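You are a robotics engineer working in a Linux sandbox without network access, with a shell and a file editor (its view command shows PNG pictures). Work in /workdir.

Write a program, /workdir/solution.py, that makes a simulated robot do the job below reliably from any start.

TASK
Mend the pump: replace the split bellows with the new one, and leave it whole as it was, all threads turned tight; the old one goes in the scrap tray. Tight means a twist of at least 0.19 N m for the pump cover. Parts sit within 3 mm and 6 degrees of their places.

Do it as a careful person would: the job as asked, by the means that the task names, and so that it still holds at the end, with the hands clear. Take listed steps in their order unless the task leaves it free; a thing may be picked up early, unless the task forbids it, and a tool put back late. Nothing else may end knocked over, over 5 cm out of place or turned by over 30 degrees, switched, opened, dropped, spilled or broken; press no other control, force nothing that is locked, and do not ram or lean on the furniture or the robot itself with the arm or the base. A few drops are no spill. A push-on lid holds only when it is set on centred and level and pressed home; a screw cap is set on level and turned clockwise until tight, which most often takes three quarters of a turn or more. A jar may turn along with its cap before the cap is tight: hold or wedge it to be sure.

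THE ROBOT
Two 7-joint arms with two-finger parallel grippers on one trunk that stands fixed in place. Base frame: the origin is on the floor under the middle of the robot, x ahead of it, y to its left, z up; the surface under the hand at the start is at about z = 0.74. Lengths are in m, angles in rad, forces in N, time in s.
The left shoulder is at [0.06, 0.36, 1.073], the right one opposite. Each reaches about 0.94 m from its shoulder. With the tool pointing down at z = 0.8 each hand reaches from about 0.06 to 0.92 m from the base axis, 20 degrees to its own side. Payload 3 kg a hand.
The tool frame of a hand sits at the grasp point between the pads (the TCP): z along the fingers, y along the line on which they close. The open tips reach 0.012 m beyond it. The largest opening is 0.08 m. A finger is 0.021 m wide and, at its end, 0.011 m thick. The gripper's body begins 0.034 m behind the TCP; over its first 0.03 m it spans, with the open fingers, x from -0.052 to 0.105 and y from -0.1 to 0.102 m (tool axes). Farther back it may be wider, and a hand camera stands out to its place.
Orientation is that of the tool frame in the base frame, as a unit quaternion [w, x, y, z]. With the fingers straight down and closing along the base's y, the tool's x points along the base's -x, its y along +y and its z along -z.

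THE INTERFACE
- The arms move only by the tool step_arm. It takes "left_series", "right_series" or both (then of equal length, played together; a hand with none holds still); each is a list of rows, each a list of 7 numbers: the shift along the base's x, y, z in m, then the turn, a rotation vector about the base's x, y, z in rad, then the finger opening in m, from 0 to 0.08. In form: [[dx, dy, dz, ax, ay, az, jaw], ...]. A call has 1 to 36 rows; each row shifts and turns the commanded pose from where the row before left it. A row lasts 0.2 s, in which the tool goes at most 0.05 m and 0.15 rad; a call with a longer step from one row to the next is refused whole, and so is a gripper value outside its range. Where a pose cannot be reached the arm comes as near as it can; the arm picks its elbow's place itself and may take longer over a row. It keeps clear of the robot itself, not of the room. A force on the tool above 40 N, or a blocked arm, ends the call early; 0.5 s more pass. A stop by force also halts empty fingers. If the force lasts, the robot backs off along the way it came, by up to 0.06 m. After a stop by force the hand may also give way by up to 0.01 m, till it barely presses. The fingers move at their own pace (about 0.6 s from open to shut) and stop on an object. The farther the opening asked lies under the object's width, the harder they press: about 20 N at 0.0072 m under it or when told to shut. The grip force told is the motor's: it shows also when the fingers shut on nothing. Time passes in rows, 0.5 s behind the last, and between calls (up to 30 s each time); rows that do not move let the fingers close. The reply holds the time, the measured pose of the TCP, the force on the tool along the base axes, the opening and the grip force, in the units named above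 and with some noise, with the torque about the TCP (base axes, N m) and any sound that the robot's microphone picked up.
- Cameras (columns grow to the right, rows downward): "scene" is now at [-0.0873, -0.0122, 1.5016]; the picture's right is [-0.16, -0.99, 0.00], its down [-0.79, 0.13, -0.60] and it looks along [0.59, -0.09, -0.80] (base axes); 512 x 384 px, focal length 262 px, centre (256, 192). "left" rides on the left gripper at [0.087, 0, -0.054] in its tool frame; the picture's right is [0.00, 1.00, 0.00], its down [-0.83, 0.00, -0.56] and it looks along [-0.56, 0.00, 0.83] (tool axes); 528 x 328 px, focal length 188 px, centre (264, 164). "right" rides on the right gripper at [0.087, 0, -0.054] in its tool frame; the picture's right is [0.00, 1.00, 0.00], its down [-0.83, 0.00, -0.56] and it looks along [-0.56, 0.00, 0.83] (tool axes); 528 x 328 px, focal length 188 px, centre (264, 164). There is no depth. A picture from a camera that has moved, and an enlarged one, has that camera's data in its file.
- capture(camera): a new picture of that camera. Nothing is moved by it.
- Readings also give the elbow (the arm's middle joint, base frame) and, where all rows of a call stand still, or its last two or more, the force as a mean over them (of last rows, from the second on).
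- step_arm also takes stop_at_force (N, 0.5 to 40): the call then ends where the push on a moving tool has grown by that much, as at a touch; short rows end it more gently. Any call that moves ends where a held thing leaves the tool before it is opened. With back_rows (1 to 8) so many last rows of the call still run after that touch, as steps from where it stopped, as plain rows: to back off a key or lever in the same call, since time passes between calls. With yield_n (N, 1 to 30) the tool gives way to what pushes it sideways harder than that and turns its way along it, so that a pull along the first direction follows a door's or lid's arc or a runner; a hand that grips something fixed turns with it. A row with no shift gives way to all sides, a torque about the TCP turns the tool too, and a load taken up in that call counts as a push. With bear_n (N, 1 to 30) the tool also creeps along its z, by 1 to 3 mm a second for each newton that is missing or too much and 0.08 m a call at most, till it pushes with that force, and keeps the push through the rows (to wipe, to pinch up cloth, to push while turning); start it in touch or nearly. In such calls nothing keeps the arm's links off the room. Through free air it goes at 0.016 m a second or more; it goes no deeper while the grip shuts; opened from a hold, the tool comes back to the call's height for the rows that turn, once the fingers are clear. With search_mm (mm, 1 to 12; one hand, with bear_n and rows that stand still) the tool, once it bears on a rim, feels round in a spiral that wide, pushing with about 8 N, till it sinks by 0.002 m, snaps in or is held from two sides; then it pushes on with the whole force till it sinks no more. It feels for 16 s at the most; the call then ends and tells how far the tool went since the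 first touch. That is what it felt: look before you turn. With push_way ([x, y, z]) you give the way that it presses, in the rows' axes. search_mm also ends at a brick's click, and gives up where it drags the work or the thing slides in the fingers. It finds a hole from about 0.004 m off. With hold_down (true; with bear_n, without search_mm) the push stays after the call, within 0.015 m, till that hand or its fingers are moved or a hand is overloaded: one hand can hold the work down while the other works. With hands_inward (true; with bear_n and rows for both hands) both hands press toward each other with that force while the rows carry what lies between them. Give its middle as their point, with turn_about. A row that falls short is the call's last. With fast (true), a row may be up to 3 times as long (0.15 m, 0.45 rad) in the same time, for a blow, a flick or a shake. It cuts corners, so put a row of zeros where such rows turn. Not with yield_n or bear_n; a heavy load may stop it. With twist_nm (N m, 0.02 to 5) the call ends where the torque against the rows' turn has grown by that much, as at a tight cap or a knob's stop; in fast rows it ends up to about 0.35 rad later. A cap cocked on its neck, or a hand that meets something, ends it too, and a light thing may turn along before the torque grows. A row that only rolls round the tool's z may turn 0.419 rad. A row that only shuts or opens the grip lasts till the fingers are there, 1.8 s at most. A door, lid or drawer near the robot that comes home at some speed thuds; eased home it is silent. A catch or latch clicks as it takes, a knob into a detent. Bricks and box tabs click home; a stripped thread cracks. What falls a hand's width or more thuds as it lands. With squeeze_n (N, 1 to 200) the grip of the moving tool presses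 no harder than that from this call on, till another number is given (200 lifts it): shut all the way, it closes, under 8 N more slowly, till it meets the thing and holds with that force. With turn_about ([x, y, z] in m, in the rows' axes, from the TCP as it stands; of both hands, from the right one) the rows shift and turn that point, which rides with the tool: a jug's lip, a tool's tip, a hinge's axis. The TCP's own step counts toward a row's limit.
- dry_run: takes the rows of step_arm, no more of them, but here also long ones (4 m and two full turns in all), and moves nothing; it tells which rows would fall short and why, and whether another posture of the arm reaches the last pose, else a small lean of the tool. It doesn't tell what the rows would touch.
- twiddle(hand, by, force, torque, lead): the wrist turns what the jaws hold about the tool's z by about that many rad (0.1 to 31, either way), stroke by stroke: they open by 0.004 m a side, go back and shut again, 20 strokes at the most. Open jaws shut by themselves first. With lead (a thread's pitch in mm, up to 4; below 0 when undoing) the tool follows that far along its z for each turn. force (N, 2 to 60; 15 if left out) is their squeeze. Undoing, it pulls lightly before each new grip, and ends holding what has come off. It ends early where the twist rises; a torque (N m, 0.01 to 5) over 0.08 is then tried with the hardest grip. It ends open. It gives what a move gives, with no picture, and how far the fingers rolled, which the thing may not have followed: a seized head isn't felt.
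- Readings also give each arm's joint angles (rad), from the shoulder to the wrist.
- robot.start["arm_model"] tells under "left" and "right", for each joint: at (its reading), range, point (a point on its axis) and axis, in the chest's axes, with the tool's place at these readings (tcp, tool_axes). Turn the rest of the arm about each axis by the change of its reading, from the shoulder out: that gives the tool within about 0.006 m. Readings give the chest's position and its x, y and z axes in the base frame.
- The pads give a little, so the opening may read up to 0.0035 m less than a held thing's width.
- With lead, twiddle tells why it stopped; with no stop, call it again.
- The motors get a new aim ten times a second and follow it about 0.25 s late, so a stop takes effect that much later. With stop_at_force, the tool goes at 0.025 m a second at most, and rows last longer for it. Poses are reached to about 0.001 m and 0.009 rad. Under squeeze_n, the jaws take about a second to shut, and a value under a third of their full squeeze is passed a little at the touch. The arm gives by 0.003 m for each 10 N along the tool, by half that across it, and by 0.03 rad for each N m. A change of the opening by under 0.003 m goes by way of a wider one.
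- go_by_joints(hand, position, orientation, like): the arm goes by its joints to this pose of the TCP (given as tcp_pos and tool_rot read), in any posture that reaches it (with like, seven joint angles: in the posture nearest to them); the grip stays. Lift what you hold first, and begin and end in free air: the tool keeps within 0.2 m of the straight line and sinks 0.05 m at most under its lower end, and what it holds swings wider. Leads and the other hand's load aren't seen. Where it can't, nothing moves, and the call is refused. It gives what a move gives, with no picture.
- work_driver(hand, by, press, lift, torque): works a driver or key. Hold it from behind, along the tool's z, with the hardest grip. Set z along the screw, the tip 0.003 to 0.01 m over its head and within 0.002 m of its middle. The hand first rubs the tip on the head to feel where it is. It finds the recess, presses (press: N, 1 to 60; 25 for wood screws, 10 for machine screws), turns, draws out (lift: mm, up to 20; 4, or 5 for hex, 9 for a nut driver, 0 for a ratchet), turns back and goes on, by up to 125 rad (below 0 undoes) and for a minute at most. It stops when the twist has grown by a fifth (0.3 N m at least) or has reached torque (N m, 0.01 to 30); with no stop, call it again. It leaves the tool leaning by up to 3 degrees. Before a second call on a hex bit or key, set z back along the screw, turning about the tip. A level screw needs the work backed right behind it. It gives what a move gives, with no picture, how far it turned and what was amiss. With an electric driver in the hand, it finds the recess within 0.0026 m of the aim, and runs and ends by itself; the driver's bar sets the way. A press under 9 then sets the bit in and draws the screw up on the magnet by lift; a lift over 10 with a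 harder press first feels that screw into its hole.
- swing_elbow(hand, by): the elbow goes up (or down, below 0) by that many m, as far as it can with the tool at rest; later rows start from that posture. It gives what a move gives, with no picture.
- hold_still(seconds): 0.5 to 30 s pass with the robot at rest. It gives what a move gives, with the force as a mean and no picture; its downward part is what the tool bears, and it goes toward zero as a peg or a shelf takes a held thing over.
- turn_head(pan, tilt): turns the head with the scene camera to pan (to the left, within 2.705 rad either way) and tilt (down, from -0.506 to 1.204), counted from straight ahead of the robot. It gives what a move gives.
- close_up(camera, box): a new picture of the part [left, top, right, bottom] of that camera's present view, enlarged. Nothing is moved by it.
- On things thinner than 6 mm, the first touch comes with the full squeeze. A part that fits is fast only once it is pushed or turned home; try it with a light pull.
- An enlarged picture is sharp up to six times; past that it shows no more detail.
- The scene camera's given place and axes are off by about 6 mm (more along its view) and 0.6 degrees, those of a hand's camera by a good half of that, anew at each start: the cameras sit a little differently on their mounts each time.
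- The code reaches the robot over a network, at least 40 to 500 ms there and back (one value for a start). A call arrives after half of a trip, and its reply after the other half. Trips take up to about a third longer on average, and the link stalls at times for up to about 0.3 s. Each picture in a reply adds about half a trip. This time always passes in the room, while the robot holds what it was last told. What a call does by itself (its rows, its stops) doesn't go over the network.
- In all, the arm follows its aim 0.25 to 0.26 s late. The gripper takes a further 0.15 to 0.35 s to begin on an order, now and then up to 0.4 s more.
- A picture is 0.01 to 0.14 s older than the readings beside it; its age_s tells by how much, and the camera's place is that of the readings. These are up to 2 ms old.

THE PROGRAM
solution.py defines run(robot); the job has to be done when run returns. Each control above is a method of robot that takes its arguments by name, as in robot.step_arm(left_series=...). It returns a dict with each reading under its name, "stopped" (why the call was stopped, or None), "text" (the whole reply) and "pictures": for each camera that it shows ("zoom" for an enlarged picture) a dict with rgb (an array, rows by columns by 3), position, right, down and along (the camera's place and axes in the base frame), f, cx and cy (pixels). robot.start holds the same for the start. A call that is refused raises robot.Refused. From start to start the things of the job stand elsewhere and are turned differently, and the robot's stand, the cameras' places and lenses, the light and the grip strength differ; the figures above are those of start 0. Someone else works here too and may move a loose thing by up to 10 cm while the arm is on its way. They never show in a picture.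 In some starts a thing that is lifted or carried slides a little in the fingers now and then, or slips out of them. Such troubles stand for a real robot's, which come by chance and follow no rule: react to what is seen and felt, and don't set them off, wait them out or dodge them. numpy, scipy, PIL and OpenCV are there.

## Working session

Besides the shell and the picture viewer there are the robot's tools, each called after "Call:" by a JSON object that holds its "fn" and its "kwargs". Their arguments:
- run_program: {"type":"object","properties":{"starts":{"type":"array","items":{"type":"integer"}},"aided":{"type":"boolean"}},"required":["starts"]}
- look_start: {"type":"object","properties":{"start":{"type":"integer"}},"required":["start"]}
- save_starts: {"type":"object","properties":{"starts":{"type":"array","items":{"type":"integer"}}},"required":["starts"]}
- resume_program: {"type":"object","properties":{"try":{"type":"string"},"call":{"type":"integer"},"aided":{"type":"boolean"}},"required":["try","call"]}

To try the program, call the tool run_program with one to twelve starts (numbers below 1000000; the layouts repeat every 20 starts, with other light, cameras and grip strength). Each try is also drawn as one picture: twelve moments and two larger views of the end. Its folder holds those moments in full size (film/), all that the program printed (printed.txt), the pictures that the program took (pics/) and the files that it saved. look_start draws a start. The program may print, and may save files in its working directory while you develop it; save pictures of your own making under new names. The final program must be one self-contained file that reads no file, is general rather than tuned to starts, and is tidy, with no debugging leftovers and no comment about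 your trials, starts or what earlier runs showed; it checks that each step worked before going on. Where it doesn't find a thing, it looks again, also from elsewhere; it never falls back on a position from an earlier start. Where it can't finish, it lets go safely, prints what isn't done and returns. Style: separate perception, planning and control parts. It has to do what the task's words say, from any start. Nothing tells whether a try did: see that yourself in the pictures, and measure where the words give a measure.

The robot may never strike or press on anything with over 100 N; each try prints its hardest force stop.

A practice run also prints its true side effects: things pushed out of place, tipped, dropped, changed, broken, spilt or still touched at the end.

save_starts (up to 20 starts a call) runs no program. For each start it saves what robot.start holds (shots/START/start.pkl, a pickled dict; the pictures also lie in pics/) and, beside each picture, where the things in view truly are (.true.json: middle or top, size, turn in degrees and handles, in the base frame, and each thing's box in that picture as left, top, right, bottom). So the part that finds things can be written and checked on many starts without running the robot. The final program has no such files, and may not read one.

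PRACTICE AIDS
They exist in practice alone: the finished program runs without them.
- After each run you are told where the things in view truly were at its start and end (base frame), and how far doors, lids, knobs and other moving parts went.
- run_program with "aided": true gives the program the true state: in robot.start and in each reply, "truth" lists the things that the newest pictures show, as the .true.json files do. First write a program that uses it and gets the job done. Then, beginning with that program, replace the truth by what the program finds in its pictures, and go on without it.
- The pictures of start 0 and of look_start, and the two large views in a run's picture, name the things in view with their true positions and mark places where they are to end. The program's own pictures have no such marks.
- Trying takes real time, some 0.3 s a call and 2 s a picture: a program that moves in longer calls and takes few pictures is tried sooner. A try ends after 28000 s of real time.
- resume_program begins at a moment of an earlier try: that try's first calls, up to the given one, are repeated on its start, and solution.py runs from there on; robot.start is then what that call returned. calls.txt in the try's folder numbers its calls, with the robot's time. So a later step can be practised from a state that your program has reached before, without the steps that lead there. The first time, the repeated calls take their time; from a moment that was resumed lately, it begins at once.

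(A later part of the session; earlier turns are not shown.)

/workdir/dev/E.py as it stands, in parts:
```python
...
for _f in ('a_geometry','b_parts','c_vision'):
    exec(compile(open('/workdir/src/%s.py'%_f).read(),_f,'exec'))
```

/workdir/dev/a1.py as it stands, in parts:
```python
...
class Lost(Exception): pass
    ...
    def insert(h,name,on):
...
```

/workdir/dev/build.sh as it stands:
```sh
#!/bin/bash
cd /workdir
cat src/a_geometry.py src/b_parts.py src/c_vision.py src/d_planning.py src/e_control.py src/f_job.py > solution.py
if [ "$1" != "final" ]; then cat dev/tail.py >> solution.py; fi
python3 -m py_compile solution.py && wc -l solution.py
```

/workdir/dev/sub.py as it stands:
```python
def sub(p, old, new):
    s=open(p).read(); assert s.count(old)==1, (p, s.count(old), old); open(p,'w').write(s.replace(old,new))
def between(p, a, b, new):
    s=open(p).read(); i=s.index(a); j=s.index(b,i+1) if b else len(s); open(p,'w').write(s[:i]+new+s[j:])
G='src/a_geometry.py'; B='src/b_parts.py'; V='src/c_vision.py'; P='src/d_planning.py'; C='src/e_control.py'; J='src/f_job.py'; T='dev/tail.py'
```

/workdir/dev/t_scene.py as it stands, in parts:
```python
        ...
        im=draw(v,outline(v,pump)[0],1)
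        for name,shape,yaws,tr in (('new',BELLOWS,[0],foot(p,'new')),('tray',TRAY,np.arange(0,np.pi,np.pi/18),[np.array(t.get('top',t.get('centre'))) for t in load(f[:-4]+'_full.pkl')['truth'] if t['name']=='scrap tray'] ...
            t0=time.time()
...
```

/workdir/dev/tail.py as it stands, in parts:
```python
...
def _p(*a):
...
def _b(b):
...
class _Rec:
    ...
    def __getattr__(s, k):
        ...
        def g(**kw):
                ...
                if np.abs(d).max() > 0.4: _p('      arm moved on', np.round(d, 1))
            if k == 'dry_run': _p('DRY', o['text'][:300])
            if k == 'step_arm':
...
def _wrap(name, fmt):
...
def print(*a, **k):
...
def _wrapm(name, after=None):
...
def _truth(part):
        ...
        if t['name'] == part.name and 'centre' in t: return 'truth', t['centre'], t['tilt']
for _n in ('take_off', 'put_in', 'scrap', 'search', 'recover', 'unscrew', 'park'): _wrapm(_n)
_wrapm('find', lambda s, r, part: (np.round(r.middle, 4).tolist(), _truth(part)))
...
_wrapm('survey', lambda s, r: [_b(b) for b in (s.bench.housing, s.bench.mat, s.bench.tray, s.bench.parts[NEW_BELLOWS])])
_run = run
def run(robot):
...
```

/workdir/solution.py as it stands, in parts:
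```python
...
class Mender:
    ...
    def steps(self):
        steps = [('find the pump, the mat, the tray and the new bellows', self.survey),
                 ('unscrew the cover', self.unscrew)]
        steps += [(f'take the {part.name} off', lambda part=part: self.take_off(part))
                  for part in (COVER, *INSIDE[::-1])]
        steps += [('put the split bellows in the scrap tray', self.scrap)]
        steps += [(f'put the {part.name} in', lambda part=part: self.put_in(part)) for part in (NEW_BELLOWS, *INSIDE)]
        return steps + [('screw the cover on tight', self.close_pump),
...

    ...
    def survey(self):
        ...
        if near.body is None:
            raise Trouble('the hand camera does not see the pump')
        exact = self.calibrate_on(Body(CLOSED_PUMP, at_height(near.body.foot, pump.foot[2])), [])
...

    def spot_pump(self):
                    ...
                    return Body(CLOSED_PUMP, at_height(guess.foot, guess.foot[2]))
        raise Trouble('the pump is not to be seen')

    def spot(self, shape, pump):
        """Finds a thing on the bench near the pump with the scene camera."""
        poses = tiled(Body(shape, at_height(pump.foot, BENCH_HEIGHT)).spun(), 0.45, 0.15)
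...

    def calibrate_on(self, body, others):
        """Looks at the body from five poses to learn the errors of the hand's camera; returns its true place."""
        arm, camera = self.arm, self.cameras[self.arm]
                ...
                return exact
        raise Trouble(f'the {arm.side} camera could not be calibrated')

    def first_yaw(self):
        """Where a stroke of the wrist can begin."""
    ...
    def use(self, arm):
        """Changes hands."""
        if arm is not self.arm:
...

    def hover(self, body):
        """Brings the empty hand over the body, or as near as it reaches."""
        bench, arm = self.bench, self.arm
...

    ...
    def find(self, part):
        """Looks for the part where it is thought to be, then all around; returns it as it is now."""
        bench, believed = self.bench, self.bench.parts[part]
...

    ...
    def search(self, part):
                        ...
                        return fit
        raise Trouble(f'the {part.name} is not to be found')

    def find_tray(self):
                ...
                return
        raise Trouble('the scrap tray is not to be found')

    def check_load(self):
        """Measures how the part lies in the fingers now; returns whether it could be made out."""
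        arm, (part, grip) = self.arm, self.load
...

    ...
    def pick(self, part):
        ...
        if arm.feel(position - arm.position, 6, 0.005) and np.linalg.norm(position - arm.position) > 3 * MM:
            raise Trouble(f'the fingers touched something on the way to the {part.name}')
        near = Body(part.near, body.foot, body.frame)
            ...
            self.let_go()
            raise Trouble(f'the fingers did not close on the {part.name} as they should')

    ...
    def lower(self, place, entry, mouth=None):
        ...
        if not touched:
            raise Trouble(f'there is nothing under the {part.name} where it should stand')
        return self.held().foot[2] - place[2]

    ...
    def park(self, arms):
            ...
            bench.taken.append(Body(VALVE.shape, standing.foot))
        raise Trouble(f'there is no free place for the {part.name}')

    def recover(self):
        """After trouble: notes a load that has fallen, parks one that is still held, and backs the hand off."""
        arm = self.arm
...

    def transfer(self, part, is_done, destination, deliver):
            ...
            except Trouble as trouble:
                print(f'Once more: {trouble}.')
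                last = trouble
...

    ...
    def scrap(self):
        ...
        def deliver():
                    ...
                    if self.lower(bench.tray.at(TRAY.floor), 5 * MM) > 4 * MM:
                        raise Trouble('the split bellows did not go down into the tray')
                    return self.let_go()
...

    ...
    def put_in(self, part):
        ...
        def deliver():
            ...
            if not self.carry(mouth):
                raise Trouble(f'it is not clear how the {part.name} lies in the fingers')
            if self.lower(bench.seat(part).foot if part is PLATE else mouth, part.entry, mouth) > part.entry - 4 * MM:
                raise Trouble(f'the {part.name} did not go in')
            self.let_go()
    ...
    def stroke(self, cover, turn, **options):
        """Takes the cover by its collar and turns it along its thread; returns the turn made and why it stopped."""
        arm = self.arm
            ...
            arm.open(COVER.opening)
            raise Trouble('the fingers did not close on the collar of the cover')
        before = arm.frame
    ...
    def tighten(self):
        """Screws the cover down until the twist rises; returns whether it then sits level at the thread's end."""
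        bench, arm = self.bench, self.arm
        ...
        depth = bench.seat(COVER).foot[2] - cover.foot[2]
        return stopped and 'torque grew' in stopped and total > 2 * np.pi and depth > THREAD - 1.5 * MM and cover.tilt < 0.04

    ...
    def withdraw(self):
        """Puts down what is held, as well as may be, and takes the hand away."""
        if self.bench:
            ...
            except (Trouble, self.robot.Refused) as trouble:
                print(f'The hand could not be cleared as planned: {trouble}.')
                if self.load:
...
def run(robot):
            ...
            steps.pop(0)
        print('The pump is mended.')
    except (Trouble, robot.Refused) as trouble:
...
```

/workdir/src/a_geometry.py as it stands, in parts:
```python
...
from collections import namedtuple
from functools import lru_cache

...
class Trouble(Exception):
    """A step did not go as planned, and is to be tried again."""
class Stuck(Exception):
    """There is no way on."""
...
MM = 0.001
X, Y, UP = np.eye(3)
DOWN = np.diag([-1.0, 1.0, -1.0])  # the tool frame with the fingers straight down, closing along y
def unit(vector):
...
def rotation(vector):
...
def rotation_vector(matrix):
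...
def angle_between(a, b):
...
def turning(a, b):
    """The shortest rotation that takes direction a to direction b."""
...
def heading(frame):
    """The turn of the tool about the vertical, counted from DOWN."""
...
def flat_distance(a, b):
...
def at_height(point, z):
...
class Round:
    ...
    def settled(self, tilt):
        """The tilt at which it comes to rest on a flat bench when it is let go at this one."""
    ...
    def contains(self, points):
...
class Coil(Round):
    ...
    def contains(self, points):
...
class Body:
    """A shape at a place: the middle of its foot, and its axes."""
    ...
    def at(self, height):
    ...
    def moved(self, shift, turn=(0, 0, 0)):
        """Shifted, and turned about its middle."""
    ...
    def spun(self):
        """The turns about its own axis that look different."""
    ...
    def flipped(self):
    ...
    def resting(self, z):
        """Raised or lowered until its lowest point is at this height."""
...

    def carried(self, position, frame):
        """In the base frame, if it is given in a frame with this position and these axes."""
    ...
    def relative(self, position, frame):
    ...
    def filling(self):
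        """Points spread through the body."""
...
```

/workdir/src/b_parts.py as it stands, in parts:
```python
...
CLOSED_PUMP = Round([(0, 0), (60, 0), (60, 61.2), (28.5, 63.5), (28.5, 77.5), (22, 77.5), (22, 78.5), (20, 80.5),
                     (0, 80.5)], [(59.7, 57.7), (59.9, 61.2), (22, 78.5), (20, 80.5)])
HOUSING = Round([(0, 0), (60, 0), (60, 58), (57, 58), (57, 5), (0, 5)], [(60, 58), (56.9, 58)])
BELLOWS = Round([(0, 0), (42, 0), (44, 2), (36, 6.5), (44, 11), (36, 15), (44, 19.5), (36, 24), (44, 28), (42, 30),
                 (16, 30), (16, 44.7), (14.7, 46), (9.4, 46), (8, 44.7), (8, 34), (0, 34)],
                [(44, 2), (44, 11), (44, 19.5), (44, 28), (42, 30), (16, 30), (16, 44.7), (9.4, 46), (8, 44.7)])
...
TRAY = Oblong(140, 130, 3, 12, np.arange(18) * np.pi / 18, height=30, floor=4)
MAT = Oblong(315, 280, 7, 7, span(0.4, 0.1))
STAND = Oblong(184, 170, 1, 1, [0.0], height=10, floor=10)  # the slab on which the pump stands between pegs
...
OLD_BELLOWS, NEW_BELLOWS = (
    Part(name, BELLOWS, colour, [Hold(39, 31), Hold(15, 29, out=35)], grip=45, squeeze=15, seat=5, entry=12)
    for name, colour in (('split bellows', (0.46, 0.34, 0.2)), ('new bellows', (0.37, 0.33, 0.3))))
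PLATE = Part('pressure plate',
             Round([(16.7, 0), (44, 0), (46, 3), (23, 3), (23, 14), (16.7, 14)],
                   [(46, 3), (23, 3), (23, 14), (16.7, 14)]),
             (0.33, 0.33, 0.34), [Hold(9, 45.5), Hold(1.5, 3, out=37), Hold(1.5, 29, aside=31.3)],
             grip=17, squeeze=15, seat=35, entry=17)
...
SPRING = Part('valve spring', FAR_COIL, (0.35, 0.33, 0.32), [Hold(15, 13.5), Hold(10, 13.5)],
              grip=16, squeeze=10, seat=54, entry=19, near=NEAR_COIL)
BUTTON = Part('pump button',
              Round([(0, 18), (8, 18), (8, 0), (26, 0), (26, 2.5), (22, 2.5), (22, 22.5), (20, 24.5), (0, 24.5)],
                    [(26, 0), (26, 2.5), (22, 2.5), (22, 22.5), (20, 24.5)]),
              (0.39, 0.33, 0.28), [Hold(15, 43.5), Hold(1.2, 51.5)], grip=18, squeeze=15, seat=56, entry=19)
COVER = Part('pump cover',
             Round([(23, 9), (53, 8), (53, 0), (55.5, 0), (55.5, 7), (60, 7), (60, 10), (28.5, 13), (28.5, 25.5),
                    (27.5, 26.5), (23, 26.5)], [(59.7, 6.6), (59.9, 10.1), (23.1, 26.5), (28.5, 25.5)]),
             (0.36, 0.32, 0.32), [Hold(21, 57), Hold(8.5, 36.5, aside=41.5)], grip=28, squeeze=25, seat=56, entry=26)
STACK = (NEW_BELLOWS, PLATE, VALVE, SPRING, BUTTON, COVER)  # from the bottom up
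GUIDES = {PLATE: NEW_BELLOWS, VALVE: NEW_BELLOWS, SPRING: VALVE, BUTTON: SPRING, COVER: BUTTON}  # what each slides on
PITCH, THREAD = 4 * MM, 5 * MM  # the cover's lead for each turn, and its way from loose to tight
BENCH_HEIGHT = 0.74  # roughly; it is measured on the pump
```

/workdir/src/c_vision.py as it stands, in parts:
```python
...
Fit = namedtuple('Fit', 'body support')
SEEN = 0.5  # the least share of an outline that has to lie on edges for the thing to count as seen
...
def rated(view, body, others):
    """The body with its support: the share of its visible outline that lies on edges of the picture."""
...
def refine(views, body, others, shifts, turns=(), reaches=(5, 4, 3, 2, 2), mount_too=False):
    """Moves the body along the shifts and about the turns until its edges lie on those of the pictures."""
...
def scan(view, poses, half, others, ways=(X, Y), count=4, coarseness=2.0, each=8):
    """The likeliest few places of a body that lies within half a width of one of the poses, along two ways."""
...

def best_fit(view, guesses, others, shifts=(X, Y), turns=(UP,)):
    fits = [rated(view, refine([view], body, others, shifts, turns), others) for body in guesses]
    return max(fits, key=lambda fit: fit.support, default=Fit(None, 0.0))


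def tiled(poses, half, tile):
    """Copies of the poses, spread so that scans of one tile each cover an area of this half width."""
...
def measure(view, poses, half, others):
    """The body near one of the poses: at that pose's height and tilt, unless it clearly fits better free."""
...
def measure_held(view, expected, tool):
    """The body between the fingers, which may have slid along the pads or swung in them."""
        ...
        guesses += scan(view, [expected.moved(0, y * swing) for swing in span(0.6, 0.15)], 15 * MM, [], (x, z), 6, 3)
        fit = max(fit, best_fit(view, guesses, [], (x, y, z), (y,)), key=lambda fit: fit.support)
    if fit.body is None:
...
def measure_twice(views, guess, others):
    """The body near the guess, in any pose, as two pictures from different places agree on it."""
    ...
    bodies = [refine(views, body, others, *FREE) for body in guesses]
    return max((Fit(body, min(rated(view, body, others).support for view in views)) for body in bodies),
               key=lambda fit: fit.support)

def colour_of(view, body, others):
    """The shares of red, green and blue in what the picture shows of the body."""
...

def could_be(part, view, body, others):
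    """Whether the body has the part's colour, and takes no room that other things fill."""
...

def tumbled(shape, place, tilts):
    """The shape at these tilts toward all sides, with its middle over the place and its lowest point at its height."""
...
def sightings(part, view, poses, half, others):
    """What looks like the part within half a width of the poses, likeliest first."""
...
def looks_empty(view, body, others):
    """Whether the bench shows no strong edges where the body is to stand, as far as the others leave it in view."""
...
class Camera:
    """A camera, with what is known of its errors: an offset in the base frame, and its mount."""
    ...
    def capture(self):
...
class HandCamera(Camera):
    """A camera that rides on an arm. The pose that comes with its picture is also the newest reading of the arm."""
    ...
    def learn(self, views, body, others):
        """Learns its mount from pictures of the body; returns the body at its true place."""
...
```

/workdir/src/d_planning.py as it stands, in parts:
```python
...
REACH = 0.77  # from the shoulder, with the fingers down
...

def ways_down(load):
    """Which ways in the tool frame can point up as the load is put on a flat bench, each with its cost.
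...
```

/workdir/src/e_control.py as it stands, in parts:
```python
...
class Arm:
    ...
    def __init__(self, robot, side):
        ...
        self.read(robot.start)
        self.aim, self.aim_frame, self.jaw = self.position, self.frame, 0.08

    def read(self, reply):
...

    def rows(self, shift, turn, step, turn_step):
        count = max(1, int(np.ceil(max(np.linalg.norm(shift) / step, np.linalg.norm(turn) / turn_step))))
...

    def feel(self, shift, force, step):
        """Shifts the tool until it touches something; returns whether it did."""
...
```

```bash
cd /workdir && cat > src/f_job.py <<'E'
# ======================================================================================================================
# The job
# ======================================================================================================================

STROKE = 3.0  # of the wrist on the cover
TIGHT = 0.3  # N m; the cover needs 0.19
ATTEMPTS = 8


class Mender:
    def __init__(self, robot):
        self.robot = robot
        self.right, self.left = Arm(robot, 'right'), Arm(robot, 'left')
        self.cameras = {arm: HandCamera(robot, arm) for arm in (self.right, self.left)}
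        self.scene = Camera(robot, 'scene')
        self.arm, self.bench = self.right, None
        self.load, self.last_seen = None, None  # what the working arm holds, and where that was last seen

    def steps(self):
        steps = [('find the pump, the mat, the tray and the new bellows', lambda: self.persist(self.survey)),
                 ('unscrew the cover', lambda: self.persist(self.unscrew))]
        steps += [(f'take the {part.name} off', partial(self.take_off, part)) for part in STACK[:0:-1]]
        steps += [('put the split bellows in the scrap tray', self.scrap)]
        steps += [(f'put the {part.name} in', partial(self.put_in, part)) for part in STACK]
        return steps + [('screw the cover tight', lambda: self.persist(self.tighten, self.set_cover_anew)),
                        ('see that the split bellows still lies in the tray', self.scrap)]

    def persist(self, attempt, remedy=None):
        """Repeats an attempt until it tells of success, with the remedy in between."""
        trouble = None
        for count in range(ATTEMPTS):
            try:
                if trouble:
                    self.recover()
                if count and remedy:
                    remedy()
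                if attempt():
                    return
                trouble = None
            except Trouble as error:
                trouble = error
                print(f'Once more: {trouble}.')
        raise Stuck(trouble or f'{ATTEMPTS} attempts were in vain')

    # ---- Getting to know the bench

    def survey(self):
        for arm in (self.left, self.right):
            arm.go_home()
        pump = self.spot_pump()
        mat, tray, bellows = (self.spot(name, shape, pump) for name, shape in
                              (('mat', MAT), ('scrap tray', TRAY), (NEW_BELLOWS.name, BELLOWS)))
        self.arm.travel(pump.top + 0.13 * UP, DOWN, pump.top[2] + 0.13)
        near = measure(self.cameras[self.arm].close_up(pump.top, 0.11), [pump], 0.04, [])
        if near.body is None:
            raise Trouble('the hand camera does not see the pump')
        exact = self.calibrate_on(Body(CLOSED_PUMP, at_height(near.body.foot, pump.foot[2])), [])
        self.scene.offset = self.scene.offset + (pump.foot - exact.foot) * [1, 1, 0]
        self.bench = Bench(exact, *(body.moved(exact.foot - pump.foot) for body in (mat, tray, bellows)))
        return True

    def spot_pump(self):
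        poses = tiled([Body(CLOSED_PUMP, [0.6, 0, BENCH_HEIGHT + STAND.height])], 0.6, 0.1)
        for pan in (-0.1, -0.6, 0.4):
            self.robot.turn_head(pan=pan, tilt=0.9)
            for guess in scan(self.scene.capture(), poses, 0.1, [], count=5, coarseness=1):
                if measure(self.scene.close_up(guess.top, 0.2), [guess], 0.02, []).support >= SEEN:
                    return guess
        raise Trouble('the pump is not to be seen')

    def spot(self, name, shape, pump):
        """Finds a thing on the bench near the pump with the scene camera."""
        poses = tiled(Body(shape, at_height(pump.foot, BENCH_HEIGHT)).spun(), 0.45, 0.15)
        for aside in (0.0, 0.2, -0.2, 0.35, -0.35):
            centre = pump.foot + aside * Y
            if aside:
                self.robot.turn_head(pan=float(np.arctan2(centre[1], centre[0])), tilt=0.9)
                self.scene.capture()
            view = self.scene.close_up(centre, 0.3 if aside else 0.36)
            fit = best_fit(view, scan(view, poses, 0.15, [pump], count=3, coarseness=2.2), [pump])
            if fit.body and best_fit(view, [fit.body], [pump], (X, Y, UP)).support >= SEEN:
                return fit.body
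        raise Trouble(f'the {name} is not to be seen')

    def calibrate_on(self, body, others):
        """Looks at the body from five poses to learn the errors of the hand's camera; returns its true place."""
        arm, camera = self.arm, self.cameras[self.arm]
        arm.jaw = 0.08
        arm.travel(body.top + 0.13 * UP, DOWN, body.top[2] + 0.08)
        yaw, lean = arm.first_yaw(STROKE), rotation(-0.5 * np.sign(arm.shoulder[1]) * X)
        poses = [(0.13, DOWN), (0.08, lean @ DOWN)]
        poses += [(height, rotation(UP * (yaw + turn)) @ DOWN) for height, turn in ((0.04, 0), (0.07, 1.5), (0.06, 3))]
        views = []
        for height, frame in poses:
            arm.move(body.top - frame[:, 2] * height, frame)
            views.append(camera.close_up(body.top - 0.01 * UP, 0.075))
        arm.roll(-yaw - 3)
        exact = camera.learn(views, body, others)
        if not camera.calibrated:
            raise Trouble(f'the {arm.side} camera could not be calibrated')
        return exact

    # ---- Looking

    def arm_for(self, *places):
        """The arm that reaches all these places, or else the one nearer to the first."""
        for arm in (self.right, self.left):
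            if arm.reaches(*places):
                return arm
        return min((self.right, self.left), key=lambda arm: flat_distance(places[0], arm.shoulder))

    def use(self, arm):
        """Changes hands."""
        if arm is not self.arm:
            self.arm.go_home()
            self.arm = arm
        if not self.cameras[arm].calibrated and arm.reaches(self.bench.housing.foot):
            self.calibrate_on(self.bench.housing, list(self.bench.parts.values()))

    def hover(self, body, aside=0.0):
        """Brings the empty hand over the body, or as near as it reaches."""
        arm, height = self.arm, self.bench.travel_height()
        way = (body.middle + aside * Y - arm.shoulder) * [1, 1, 0]
        position = arm.shoulder + unit(way) * np.clip(np.linalg.norm(way), 0.33, REACH)
        arm.travel(at_height(position, max(body.highest + 0.06, height)), DOWN, height)

    def in_view(self, *but):
        """The things that may hide something from the hand's camera."""
        return self.bench.bodies(*but) + ([self.held()] if self.load else [])

    def close_up(self, body, least=0.038):
        return self.cameras[self.arm].close_up(body.middle, max(body.shape.radius + 0.011, least))

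    def find(self, part):
        """Looks for the part where it is thought to be, then all around; returns it as it is now."""
        bench, believed, others = self.bench, self.bench.parts[part], self.in_view(part)
        self.hover(believed)
        view = self.close_up(believed)
        fit = measure(view, believed.spun(), 0.012, others)
        if fit.support < SEEN + 0.1 and bench.in_pump(believed):
            fit = best(fit, measure(view, bench.seat(part).spun(), 0.012, others))
        body = fit.body if fit.support >= SEEN and not overlaps(fit.body, others) else self.search(part)
        bench.parts[part] = body.flipped() if part is SPRING and body.tilt > np.pi / 2 else body
        if bench.in_pump(body):
            self.note_shifts(part)
        return bench.parts[part]

    def note_shifts(self, part):
        """The housing has play between its pegs, and the bellows in the housing."""
        bench = self.bench
        view, others = self.close_up(bench.housing.moved(0.025 * UP)), self.in_view(bench.housing)
        fit = best_fit(view, scan(view, [bench.housing], 4 * MM, others), others, turns=())
        if fit.support >= SEEN:
            bench.housing = fit.body
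        if part is PLATE and bench.in_pump(bench.parts[NEW_BELLOWS]):
            fit = measure(view, [bench.parts[NEW_BELLOWS]], 4 * MM, self.in_view(NEW_BELLOWS))
            if fit.support >= SEEN:
                bench.parts[NEW_BELLOWS] = fit.body

    def search(self, part):
        """Looks all over the bench and into the pump; what looks like the part is checked from two more sides."""
        others = self.in_view(part)
        for place, heights, tilts in self.bench.search_areas(part):
            area = Body(HOUSING, at_height(place, np.mean(heights) - HOUSING.height / 2))
            self.use(self.arm_for(place))
            self.hover(area)
            view = self.close_up(area, TILE + part.shape.radius + 0.01)
            poses = [pose for z in heights for pose in tumbled(part.shape, at_height(place, z), tilts)]
            for guess in sightings(part, view, poses, TILE, others)[:2]:
                views = []
                for aside in (-0.025, 0.025):
                    self.hover(guess, aside)
                    views.append(self.close_up(guess, part.shape.radius + 0.025))
                fit = measure_twice(views, guess, others)
                if fit.support >= SEEN and could_be(part, views[0], fit.body, others):
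                    return fit.body
        raise Stuck(f'the {part.name} is not to be found')

    def find_tray(self):
        bench, hand = self.bench, self.cameras[self.arm]
        for camera, half in ((hand, 0.02), (self.scene, 0.15), (hand, 0.15)):
            view, others = camera.close_up(bench.tray.middle, half + 0.1), self.in_view(bench.tray)
            poses = [bench.tray] if half < 0.05 else tiled(bench.tray.spun(), half, 0.05)
            fit = best_fit(view, scan(view, poses, min(half, 0.05), others, coarseness=3), others)
            if fit.support >= SEEN:
                bench.tray = fit.body
                return
        raise Trouble('the scrap tray is not to be found')

    def sight(self, part, body):
        """The part, which should be right before the fingers as this body."""
        poses = Body(part.near, body.foot, body.frame).spun()
        fit = measure(self.close_up(body, 0.024), poses, 5 * MM, self.in_view(part))
        if fit.support < SEEN - 0.05:
            raise Trouble(f'the {part.name} is not before the fingers')
        return fit.body

    def check_load(self):
        """Measures how the part lies in the fingers now; returns whether it could be made out."""
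        if self.arm.opening < self.load.hold.width / 2:
            raise Trouble(f'the {self.load.part.name} is no longer in the hand')
        fit = measure_held(self.close_up(self.held(), 0.024), self.held(), self.arm.frame)
        if fit.support >= SEEN - 0.05:
            self.note_load(self.load, fit.body)
        return fit.support >= SEEN - 0.05

    def note_load(self, load, body):
        self.load, self.last_seen = squared(load, body.relative(self.arm.position, self.arm.frame)), body

    def held(self):
        return self.load.grip.carried(self.arm.position, self.arm.frame)

    # ---- Handling

    def choose(self, options):
        """The best plan that the arm can follow, if there is one."""
        arm, refused = self.arm, []
        for plan in ranked(self.bench, options, arm.yaw_range()):
            if not any(np.allclose(plan.frame, frame, atol=0.05) for frame in refused):
                plain = arm.reaches(plan.position) and np.allclose(plan.frame, DOWN, atol=0.1)
                if plain or arm.can_take(plan.position, plan.frame):
                    return plan
                refused.append(plan.frame)
        return None

    def pick(self, part):
        """Takes hold of the part, which has just been found, and lifts it."""
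        arm, plan = self.arm, self.choose(pick_options(part, self.bench.parts[part]))
        if plan is None:
            raise Trouble(f'the {arm.side} hand cannot get at the {part.name}')
        position, frame, load = plan
        body, way = load.grip.carried(position, frame), frame[:, 2] * standoff(load)
        arm.jaw = load.hold.opening
        arm.travel(position - way, frame, arm.aim[2])
        seen = self.sight(part, body)
        position = position + (seen.middle - body.middle) * [1, 1, 0]
        arm.settle(position - way, 1.5 * MM)
        touched = arm.feel(position - arm.position, 6, 0.005 if is_usual(load) else 0.002)
        if touched and np.linalg.norm(position - arm.position) > 3 * MM:
            raise Trouble(f'the fingers touched something on the way to the {part.name}')
        seen = self.sight(part, seen)
        arm.settle(plan.position + np.maximum(seen.middle - body.middle, [-1, -1, 0]), 0.7 * MM)
        arm.close(part.squeeze)
        self.note_load(load, seen)
        del self.bench.parts[part]
        if abs(arm.opening - load.hold.width) > 3.5 * MM:
            self.let_go()
            raise Trouble(f'the fingers did not close on the {part.name} as they should')
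        self.lift(frame)

    def lift(self, frame):
        """Raises the load until it clears everything on the bench, also as the tool turns to this frame."""
        for _ in range(3):
            height = self.bench.carry_height(self.load, self.arm.aim_frame, frame)
            if height - self.arm.aim[2] < 3 * MM:
                break
            self.arm.rise(height, step=0.015)
            self.check_load()

    def carry(self, place):
        """Brings the load over the place; returns whether its pose in the fingers is known."""
        self.lift(DOWN)
        height = self.bench.carry_height(self.load, self.arm.aim_frame, DOWN)
        self.arm.move(at_height(place - DOWN @ self.load.grip.foot, height), DOWN, 0.03)
        return self.check_load()

    def lower(self, place, entry, mouth=None):
        """Lowers the load, by way of the mouth of its guide if it has one; returns how far over the place it stops."""
        arm, plan = self.arm, self.choose(put_options(self.load, place, upright=mouth is not None))
        if plan is None:
            return np.inf
        position, frame, (part, _, grip) = plan
        foot, above = position + frame @ grip.foot, position[2] + entry + 3 * MM
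        arm.rise(self.bench.carry_height(self.load, arm.aim_frame, frame) - 3 * MM)
        arm.move(at_height(position, max(arm.aim[2], above)), frame, 0.03)
        touched = arm.aim[2] > above + 2 * MM and arm.feel((above - arm.position[2]) * UP, 3, 0.005)
        for over, height, down in ((foot if mouth is None else mouth, entry + 3 * MM, entry), (foot, 3 * MM, 8 * MM)):
            if not touched:
                arm.settle(at_height(over, foot[2] + height) - arm.frame @ grip.foot)
                touched = arm.feel(-down * UP, 3, 0.002)
        if not touched:
            raise Trouble(f'there is nothing under the {part.name} where it should stand')
        return self.held().foot[2] - foot[2]

    def let_go(self):
        load, body = self.load, self.held()
        self.arm.open(load.hold.opening)
        self.bench.parts[load.part], self.load = Body(load.part.shape, body.foot, body.frame).settled(), None
        if heading_lean(self.arm.frame) > 0.1:
            self.arm.back_off(standoff(load))

    def park(self, arms):
        """Puts the load on a free place that these arms reach: upright, as far as the grip allows."""
        part = self.load.part
        for place in self.bench.free_places(part, arms, roomy=not is_usual(self.load))[:ATTEMPTS]:
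            self.carry(place)
            standing = Body(part.shape, place)
            view = self.cameras[self.arm].close_up(place, part.shape.radius + 0.03)
            if looks_empty(view, standing, self.in_view()) and self.lower(place, 8 * MM) < 6 * MM:
                return self.let_go()
        raise Trouble(f'there is no free place for the {part.name}')

    def recover(self):
        """After trouble: notes a load that has fallen, parks one that is still held, and backs the hand off."""
        arm = self.arm
        arm.play()
        if self.load and arm.opening > self.load.hold.width / 2:
            self.park([arm])
        elif self.load:
            part, self.load = self.load.part, None
            self.bench.parts[part] = Body(part.shape, at_height(self.last_seen.middle, self.bench.height))
            arm.open(part.holds[0].opening)
        arm.back_off(0.035)
        arm.rise(self.bench.travel_height() if self.bench else BENCH_HEIGHT + 0.2)

    def transfer(self, part, destination, deliver, is_done):
        """One attempt to move a part, unless it is where it belongs; returns whether it is seen to be there."""
        self.use(self.arm_for(self.bench.parts[part].middle, destination))
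        body = self.find(part)
        if is_done():
            return True
        if self.arm is not self.arm_for(body.middle, destination):
            return False
        self.pick(part)
        if self.arm.reaches(destination):
            deliver()
        else:
            self.park([self.left, self.right])
        self.find(part)
        return is_done()

    # ---- The steps

    def take_off(self, part):
        self.persist(partial(self.transfer, part, self.bench.mat.foot, lambda: self.park([self.arm]),
                             partial(self.bench.is_parked, part)))

    def scrap(self):
        bench = self.bench

        def deliver():
            for _ in range(3):
                place = bench.tray.foot
                self.carry(place)
                self.find_tray()
                if flat_distance(place, bench.tray.foot) < 0.03:
                    break
            if self.lower(bench.tray.at(TRAY.floor), 8 * MM) > 6 * MM:
                raise Trouble('the split bellows did not go down into the tray')
            self.let_go()

        def is_done():
            if flat_distance(bench.parts[OLD_BELLOWS].middle, bench.tray.foot) > 0.15:
                return False
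            self.find_tray()
            return bench.in_tray(bench.parts[OLD_BELLOWS])

        self.persist(lambda: self.transfer(OLD_BELLOWS, bench.tray.foot, deliver, is_done))

    def put_in(self, part):
        bench = self.bench

        def deliver():
            if not is_usual(self.load):
                return self.park([self.arm])
            mouth = (bench.parts[GUIDES[part]] if part in GUIDES else bench.housing).top
            if not self.carry(mouth):
                raise Trouble(f'it is not clear how the {part.name} lies in the fingers')
            if self.lower(bench.seat(part).foot, part.entry, mouth) > part.entry - 4 * MM:
                raise Trouble(f'the {part.name} did not go in')
            self.let_go()

        def start_over():
            """Stands the part on the bench, and sees that the one under it has not been disturbed."""
            self.take_off(part)
            if part is not STACK[0]:
                self.put_in(STACK[STACK.index(part) - 1])

        self.persist(partial(self.transfer, part, bench.housing.foot, deliver, partial(bench.is_seated, part)),
                     start_over)

    def stroke(self, turn, **options):
        """Takes the cover by its collar and turns it along its thread; returns the turn made and why it stopped."""
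        arm, cover, hold = self.arm, self.bench.parts[COVER], COVER.holds[0]
        arm.move(cover.at(COVER.grip))
        arm.settle(cover.at(COVER.grip), 0.7 * MM)
        arm.close(40)
        if abs(arm.opening - hold.width) > 3.5 * MM:
            arm.open(hold.opening)
            raise Trouble('the fingers did not close on the collar of the cover')
        before = arm.frame
        stopped = arm.play(UP * PITCH * turn / (2 * np.pi), UP * turn, **options)
        made, loose = rotation_vector(arm.frame @ before.T)[2], self.bench.seat(COVER).foot[2]
        height = np.clip(cover.foot[2] + PITCH * made / (2 * np.pi), loose - THREAD, loose)
        self.bench.parts[COVER] = Body(cover.shape, at_height(cover.foot, height))
        arm.open(hold.opening)
        arm.move(arm.aim + 3 * MM * UP)
        return made, stopped

    def reach_for_cover(self, turn):
        """Brings the open hand over the cover, with the wrist turned so far on from where its range begins."""
        arm, cover = self.arm, self.bench.parts[COVER]
        self.hover(cover)
        arm.jaw = COVER.holds[0].opening
        yaw = arm.first_yaw(STROKE)
        arm.move(cover.top + 0.015 * UP)
        arm.roll(yaw + turn)

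    def thread_depth(self):
        """Looks how far the cover is screwed down."""
        self.arm.move(self.arm.aim + 0.02 * UP)
        self.arm.roll(-heading(self.arm.aim_frame))
        cover = self.find(COVER)
        return self.bench.seat(COVER).foot[2] - cover.foot[2]

    def unscrew(self):
        self.reach_for_cover(0)
        for _ in range(3):
            made, _ = self.stroke(STROKE, turn_step=0.25)
            self.arm.roll(-made)
        return self.thread_depth() < 1.5 * MM

    def tighten(self):
        """Screws the cover down until the twist rises; returns whether it then sits level at the thread's end."""
        self.reach_for_cover(STROKE)
        for _ in range(5):
            made, stopped = self.stroke(-STROKE, turn_step=0.1, twist_nm=TIGHT)
            if stopped:
                break
            self.arm.roll(-made)
        home = self.thread_depth() > THREAD - 1.5 * MM and self.bench.parts[COVER].tilt < 0.04
        return home and 'torque grew' in (stopped or '')

    def set_cover_anew(self):
        self.persist(self.unscrew)
        self.take_off(COVER)
        self.put_in(BUTTON)
        self.put_in(COVER)

    def withdraw(self):
        """Puts down what is held, as well as may be, and takes the hand away."""
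        try:
            self.recover()
        except (Trouble, self.robot.Refused) as trouble:
            print(f'The hand could not be cleared as planned: {trouble}.')
            if self.load:
                self.arm.play(UP * (BENCH_HEIGHT - self.arm.aim[2]), step=0.003, stop_at_force=3)
                self.arm.open(self.load.hold.opening)
        self.arm.play(UP * max(BENCH_HEIGHT + 0.2 - self.arm.aim[2], 0))
        self.arm.play(self.arm.rest - self.arm.aim, rotation_vector(DOWN @ self.arm.aim_frame.T))


def run(robot):
    mender = Mender(robot)
    steps = mender.steps()
    try:
        while steps:
            steps[0][1]()
            steps.pop(0)
        print('The pump is mended.')
    except (Stuck, robot.Refused) as reason:
        print(f'Gave up: {reason}. Not done: {"; ".join(name for name, _ in steps)}.')
    mender.withdraw()
E
python3 - <<'E'
import sys; sys.path.insert(0,'dev')
from sub import *
sub(G,'from functools import lru_cache','from functools import lru_cache, partial')
sub(J,'if heading_lean(self.arm.frame) > 0.1:','if angle_between(self.arm.frame[:, 2], -UP) > 0.1:')
sub(G,'''    def carried(self''','''    def settled(self):
        """As it comes to rest when it is let go on a flat bench."""
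        turn = unit(np.cross(UP, self.axis)) * (self.shape.settled(self.tilt) - self.tilt)
        return self.moved(0, turn).resting(self.lowest)

    def carried(self''')
between(V,'def could_be(','def tumbled','''def overlaps(body, others):
    points = body.filling()
    return np.any([other.contains(points) for other in others], axis=0).mean() > 0.25


def could_be(part, view, body, others):
    """Whether the body has the part's colour and stands clear of the others. The bellows differ only in colour."""
    if overlaps(body, others):
        return False
    colour = colour_of(view, body, others)
    errors = {twin: np.linalg.norm(colour - twin.colour) for twin in (OLD_BELLOWS, *STACK) if twin.shape is part.shape}
    return errors[part] < 0.13 and errors[part] == min(errors.values())


''')
sub(V,'''def best_fit(view, guesses, others, shifts=(X, Y), turns=(UP,)):
    fits = [rated(view, refine([view], body, others, shifts, turns), others) for body in guesses]
    return max(fits, key=lambda fit: fit.support, default=Fit(None, 0.0))
''','''def best(*fits):
    return max(fits, key=lambda fit: fit.support, default=Fit(None, 0.0))


def best_fit(view, guesses, others, shifts=(X, Y), turns=(UP,)):
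    return best(*(rated(view, refine([view], body, others, shifts, turns), others) for body in guesses))
''')
sub(V,"fit = max(fit, best_fit(view, guesses, [], (x, y, z), (y,)), key=lambda fit: fit.support)","fit = best(fit, best_fit(view, guesses, [], (x, y, z), (y,)))")
sub(V,'''    return max((Fit(body, min(rated(view, body, others).support for view in views)) for body in bodies),
               key=lambda fit: fit.support)''','''    return best(*(Fit(body, min(rated(view, body, others).support for view in views)) for body in bodies))''')
sub(P,'''def ways_down(load):''','''def squared(load, grip):
    """The load with a grip that has been seen, as the pads square and centre it between them."""
    out, aside, height = load.hold.contact
    axis = load.grip.axis if out else unit(grip.axis * [1, 0, 1])
    grip = grip.moved(0, rotation_vector(turning(grip.axis, axis)))
    across = grip.at(height)[1]
    return load._replace(grip=grip.moved(Y * (np.copysign(aside, across) - across)))


def ways_down(load):''')
sub(C,'''        self.aim, self.aim_frame, self.jaw = self.position, self.frame, 0.08
''','''        self.aim, self.aim_frame, self.jaw, self.rest_joints = self.position, self.frame, 0.08, None
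''')
sub(C,'''    def rows(self''','''    def first_yaw(self, stroke):
        """Where a turn of the wrist by this much can begin."""
        lowest, highest = self.yaw_range()
        return float(np.clip(0.0, lowest, highest - stroke))

    def rows(self''')
sub(C,'''    def feel(self''','''    def go_home(self):
        """Goes out of the way, into the posture that it had there the first time."""
        self.travel(self.rest, DOWN, BENCH_HEIGHT + 0.2)
        if self.rest_joints is None:
            self.rest_joints = self.joints
        elif np.abs(np.subtract(self.joints, self.rest_joints)).max() > 0.4:
            with suppress(self.robot.Refused):
                self.read(self.robot.go_by_joints(hand=self.side, position=self.rest.tolist(), orientation=[0, 0, 1, 0],
                                                  like=list(self.rest_joints)))

    def feel(self''')
sub(G,'from functools','from contextlib import suppress\nfrom functools')
E
cat > /tmp/t.py <<'E'
import time
for f in ('a_geometry','b_parts','c_vision','d_planning'): exec(compile(open('/workdir/src/%s.py'%f).read(),f,'exec'))
pump=Body(CLOSED_PUMP,[0.53,-0.12,0.75]); b=Bench(pump,Body(MAT,[0.535,-0.36,0.74]),Body(TRAY,[0.46,0.11,0.74]),Body(BELLOWS,[0.63,0.13,0.74]))
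def show(part,body):
    b.parts[part]=body
    t=time.time(); p=next(ranked(b,pick_options(part,body),(-2.6,2.6)),None)
    if p is None: print(part.name,'tilt %.0f'%np.degrees(body.tilt),'NONE %.1fs'%(time.time()-t)); return
    w=ways_down(p.load); up=w[0][1]; tl=angle_between(up,p.load.grip.axis)
    print(part.name,'tilt %.0f'%np.degrees(body.tilt),'hold',part.holds.index(p.load.hold),'usual',is_usual(p.load),'lean %.0f cam dz %.2f head %.1f'%(np.degrees(angle_between(p.frame[:,2],-UP)),p.frame[2,0],heading(p.frame)),'z %.1f'%((p.position[2]-.74)*1e3),'put lean %.0f tilt %.0f -> %.0f'%(np.degrees(angle_between(up,-UP)),np.degrees(tl),np.degrees(part.shape.settled(tl))),'%.1fs'%(time.time()-t))
for part in STACK[:0:-1]+(OLD_BELLOWS,):
    t=time.time(); print(len(loads_for(part)),'loads %.1fs'%(time.time()-t)); show(part,b.parts[part]); del b.parts[part]
for part in STACK:
    for r in np.unique(part.shape.rests):
        show(part,Body(part.shape,[0.5,-0.38,0.74],rotation(X*r)).resting(0.74))
    del b.parts[part]
for tl in (30,60,90,120,150):
    body=Body(BELLOWS,[0,0,0],rotation(X*np.radians(tl))); body=body.moved([0.53,-0.135,0]-body.middle).resting(0.755); show(OLD_BELLOWS,body); del b.parts[OLD_BELLOWS];show(NEW_BELLOWS,body); del b.parts[NEW_BELLOWS]
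E
python3 /tmp/t.py
```

```text
43 loads 3.6s
pump cover tilt 0 hold 0 usual True lean 0 cam dz 0.00 head -0.0 z 89.0 put lean 0 tilt 0 -> 0 0.0s
467 loads 3.0s
pump button tilt 0 hold 0 usual True lean 0 cam dz 0.00 head -0.0 z 84.0 put lean 0 tilt 0 -> 0 0.3s
502 loads 2.1s
valve spring tilt 0 hold 0 usual True lean 0 cam dz 0.00 head -0.0 z 80.0 put lean 0 tilt 0 -> 0 0.5s
410 loads 2.8s
vent valve tilt 0 hold 0 usual True lean 0 cam dz 0.00 head -0.0 z 79.0 put lean 0 tilt 0 -> 0 0.2s
239 loads 3.7s
pressure plate tilt 0 hold 0 usual True lean 0 cam dz 0.00 head -0.0 z 62.0 put lean 0 tilt 0 -> 0 0.2s
319 loads 5.4s
split bellows tilt 0 hold 0 usual True lean 0 cam dz 0.00 head -0.0 z 60.0 put lean 0 tilt 0 -> 0 0.2s
new bellows tilt 0 hold 0 usual True lean 0 cam dz 0.00 head -0.0 z 45.0 put lean 0 tilt 0 -> 0 4.7s
new bellows tilt 90 hold 0 usual False lean 40 cam dz -0.64 head 1.6 z 43.0 put lean 50 tilt 0 -> 0 0.2s
new bellows tilt 150 NONE 0.2s
new bellows tilt 180 NONE 0.2s
pressure plate tilt 0 hold 0 usual True lean 0 cam dz 0.00 head -0.0 z 17.0 put lean 0 tilt 0 -> 0 0.1s
pressure plate tilt 180 NONE 0.1s
vent valve tilt 0 hold 0 usual True lean 0 cam dz 0.00 head -0.0 z 26.0 put lean 0 tilt 0 -> 0 0.3s
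vent valve tilt 55 hold 0 usual True lean 36 cam dz 0.55 head -1.4 z 22.2 put lean 20 tilt 0 -> 0 0.3s
vent valve tilt 90 hold 0 usual False lean 50 cam dz 0.77 head -1.6 z 17.8 put lean 40 tilt 0 -> 0 0.3s
vent valve tilt 115 hold 1 usual False lean 45 cam dz 0.71 head -1.6 z 17.9 put lean 15 tilt 55 -> 55 0.3s
vent valve tilt 180 hold 1 usual False lean 50 cam dz 0.77 head 0.0 z 22.7 put lean 15 tilt 115 -> 115 0.3s
valve spring tilt 0 hold 0 usual True lean 0 cam dz 0.00 head -0.0 z 16.0 put lean 0 tilt 0 -> 0 0.6s
valve spring tilt 90 hold 0 usual False lean 50 cam dz 0.77 head -1.6 z 18.5 put lean 34 tilt 6 -> 0 0.7s
valve spring tilt 180 hold 0 usual True lean 0 cam dz 0.00 head -0.0 z 16.0 put lean 0 tilt 0 -> 0 0.7s
pump button tilt 0 hold 0 usual True lean 0 cam dz 0.00 head -0.0 z 18.0 put lean 0 tilt 0 -> 0 0.3s
pump button tilt 102 hold 0 usual False lean 52 cam dz 0.79 head -1.6 z 17.8 put lean 38 tilt 12 -> 0 0.3s
pump button tilt 180 hold 1 usual False lean 40 cam dz 0.64 head 0.0 z 24.1 put lean 38 tilt 102 -> 102 0.3s
pump cover tilt 0 hold 0 usual True lean 0 cam dz 0.00 head -0.0 z 28.0 put lean 0 tilt 0 -> 0 0.0s
pump cover tilt 180 hold 1 usual False lean 30 cam dz -0.50 head -0.0 z 29.5 put lean 30 tilt 180 -> 180 0.0s
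split bellows tilt 30 hold 0 usual True lean 30 cam dz 0.50 head -1.6 z 75.0 put lean 0 tilt 0 -> 0 0.3s
new bellows tilt 30 hold 0 usual True lean 30 cam dz 0.50 head -1.6 z 75.0 put lean 0 tilt 0 -> 0 0.3s
split bellows tilt 60 hold 1 usual False lean 30 cam dz 0.00 head 0.0 z 90.8 put lean 49 tilt 41 -> 0 0.3s
new bellows tilt 60 hold 0 usual True lean 50 cam dz -0.77 head 1.6 z 83.1 put lean 10 tilt 0 -> 0 0.8s
split bellows tilt 90 hold 1 usual False lean 0 cam dz 0.00 head 0.0 z 95.0 put lean 49 tilt 41 -> 0 0.2s
new bellows tilt 90 hold 1 usual False lean 0 cam dz 0.00 head 0.0 z 95.0 put lean 49 tilt 41 -> 0 0.5s
split bellows tilt 120 hold 1 usual False lean 30 cam dz 0.00 head 0.0 z 94.2 put lean 49 tilt 41 -> 0 3.1s
new bellows tilt 120 hold 1 usual False lean 30 cam dz 0.00 head 0.0 z 94.2 put lean 49 tilt 41 -> 0 2.9s
split bellows tilt 150 NONE 0.2s
new bellows tilt 150 NONE 0.2s
```

```bash
cd /workdir && python3 - <<'E'
import sys; sys.path.insert(0,'dev')
from sub import *
between(T,"for _n in ('take_off'","_run = run",'''for _n in ('take_off', 'put_in', 'scrap', 'recover', 'park'): _wrapm(_n)
_wrapm('search', lambda s, r, part: (np.round(r.middle, 4).tolist(), 'tilt %.0f' % np.degrees(r.tilt), _truth(part)))
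_wrapm('find', lambda s, r, part: (np.round(r.middle, 4).tolist(), 'tilt %.0f' % np.degrees(r.tilt), _truth(part)))
_wrapm('pick', lambda s, r, part: ('op', s.arm.opening, 'hold', part.holds.index(s.load.hold), 'grip', _b(s.load.grip), 'rot', np.round(rotation_vector(s.arm.frame @ DOWN.T), 2).tolist()))
_wrapm('lower', lambda s, r, place, *e: ('gap %.1f' % (r * 1000), 'off', np.round((s.held().foot - place)[:2] * 1000, 1).tolist(), 'tilt %.0f' % np.degrees(s.held().tilt), 'rot', np.round(rotation_vector(s.arm.frame @ DOWN.T), 2).tolist()))
_wrapm('stroke', lambda s, r, *a: (round(r[0], 2), r[1]))
_wrapm('tighten', lambda s, r: r); _wrapm('unscrew', lambda s, r: r)
_wrapm('find_tray', lambda s, r: _b(s.bench.tray))
_wrapm('survey', lambda s, r: [_b(b) for b in (s.bench.housing, s.bench.mat, s.bench.tray, s.bench.parts[NEW_BELLOWS])])
_wrap('sightings', lambda r, p, v, poses, *a: '%d poses at %s: %s' % (len(poses), np.round(poses[0].middle, 2), [_b(b) for b in r[:3]]))
_wrap('measure_twice', lambda r, *a: '%s sup %.2f colour %s' % (_b(r.body), r.support, r.body and np.round(colour_of(a[0][0], r.body, a[2]), 2)))
_cu = Mender.close_up
def _close_up(s, *a): _S['view'] = _cu(s, *a); return _S['view']
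Mender.close_up = _close_up
_find = Mender.find
def _f2(s, part):
    r = _find(s, part); _p('    colour', part.name, np.round(colour_of(_S['view'], r, s.in_view(part)), 3).tolist(), 'housing', _b(s.bench.housing)); return r
Mender.find = _f2
''')
sub(T,"if k == 'dry_run': _p('DRY', o['text'][:300])","if k == 'dry_run': _p('DRY', o['text'][:200].replace('\\n', ' | '))")
open('dev/x_drop.py','w').write('''
# DEV: fault injection
_CH = float(open('/workdir/dev/drop.cfg').read().split()[0]); _WHO = open('/workdir/dev/drop.cfg').read().split()[1:]
_done = set(); _carry = Mender.carry
def _carry2(s, place):
    if 'rng' not in _S: _S['rng'] = np.random.default_rng(int(abs(s.robot.start['right_tcp_pos'][0] * 1e4 + s.robot.start['pictures']['scene']['position'][0] * 1e7)))
    rng, part, arm = _S['rng'], s.load.part, s.arm
    key = (part, bool(s.bench.in_pump(s.held())))
    if key not in _done and is_usual(s.load):
        _done.add(key); u, share = rng.random(2)
        if u < _CH and (not _WHO or any(w in part.name for w in _WHO)):
            s.lift(DOWN)
            shift = (place - s.held().foot) * [1, 1, 0]
            rows = [list(r) for r in arm.rows(shift, 0 * UP, 0.03, 1)]
            k = int(share * (len(rows) - 0.01) - 0.5)
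            for r in rows[k:]: r[6] = s.load.hold.width + 0.008
            _p('INJECT', part.name, 'from pump' if key[1] else 'from bench', 'row', k, 'of', len(rows))
            arm.read(s.robot.step_arm(**{arm.side + '_series': rows + [[0] * 6 + [rows[-1][6]]] * 4})); arm.aim = arm.position
            arm.play()
            raise Trouble('injected drop of the ' + part.name)
    return _carry(s, place)
Mender.carry = _carry2
''')
E
dev/build.sh
```

```text
1554 solution.py
```

Call:
{"fn": "run_program", "kwargs": {"starts": [8], "aided": true}}

```text
start 8: the program ran to its end; ended at 634 s after 432 calls; force stops 0; side effects: none; picture: runs/021_start8/film.png
truly, at the start (base frame, m): new bellows middle [0.622, 0.04, 0.763], turned 38.0 degrees; pump button middle [0.48, -0.12, 0.818], turned -90.0 degrees; pump cover middle [0.48, -0.12, 0.814], turned -90.0 degrees; scrap tray top [0.437, 0.109, 0.744], turned -72.0 degrees; pump lid housing middle [0.47, -0.12, 0.779], turned -90.0 degrees; scrap tray middle [0.437, 0.109, 0.755], turned -72.0 degrees; leaflet middle [0.824, -0.194, 0.873], turned -84.0 degrees
truly, at the end (base frame, m): new bellows middle [0.48, -0.116, 0.778], turned 39.0 degrees; pump button middle [0.48, -0.117, 0.818], turned -88.0 degrees; pump cover middle [0.48, -0.118, 0.814], turned -18.0 degrees; split bellows middle [0.438, 0.109, 0.767], turned -89.0 degrees; scrap tray top [0.437, 0.109, 0.744], turned -72.0 degrees; spare stopper middle [0.45, -0.65, 0.755], turned 90.0 degrees; cream spares box left inner wall middle [0.457, -0.772, 0.741], turned to 0.0 degrees (shut 90.0, open 0.0); cream spares box left wall top middle [0.457, -0.804, 0.741], turned to 0.0 degrees (shut 90.0, open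 0.0)
truly, parts that move: cream spares box left inner wall turns from 90 (shut) to 0 (open) degrees: 0 at the start, 0 to 0 on the way, 0 at the end; cream spares box left back ear turns from 90 (shut) to 0 (open) degrees: 0 at the start, 0 to 0 on the way, 0 at the end; cream spares box left outer wall turns from 90 (shut) to 0 (open) degrees: -0 at the start, -0 to -0 on the way, -0 at the end; cream spares box left front ear turns from 90 (shut) to 0 (open) degrees: -0 at the start, -0 to -0 on the way, -0 at the end; cream spares box left wall top turns from 90 (shut) to 0 (open) degrees: 0 at the start, 0 to 0 on the way, 0 at the end
Once more: the vent valve did not go in.
The pump is mended.
```

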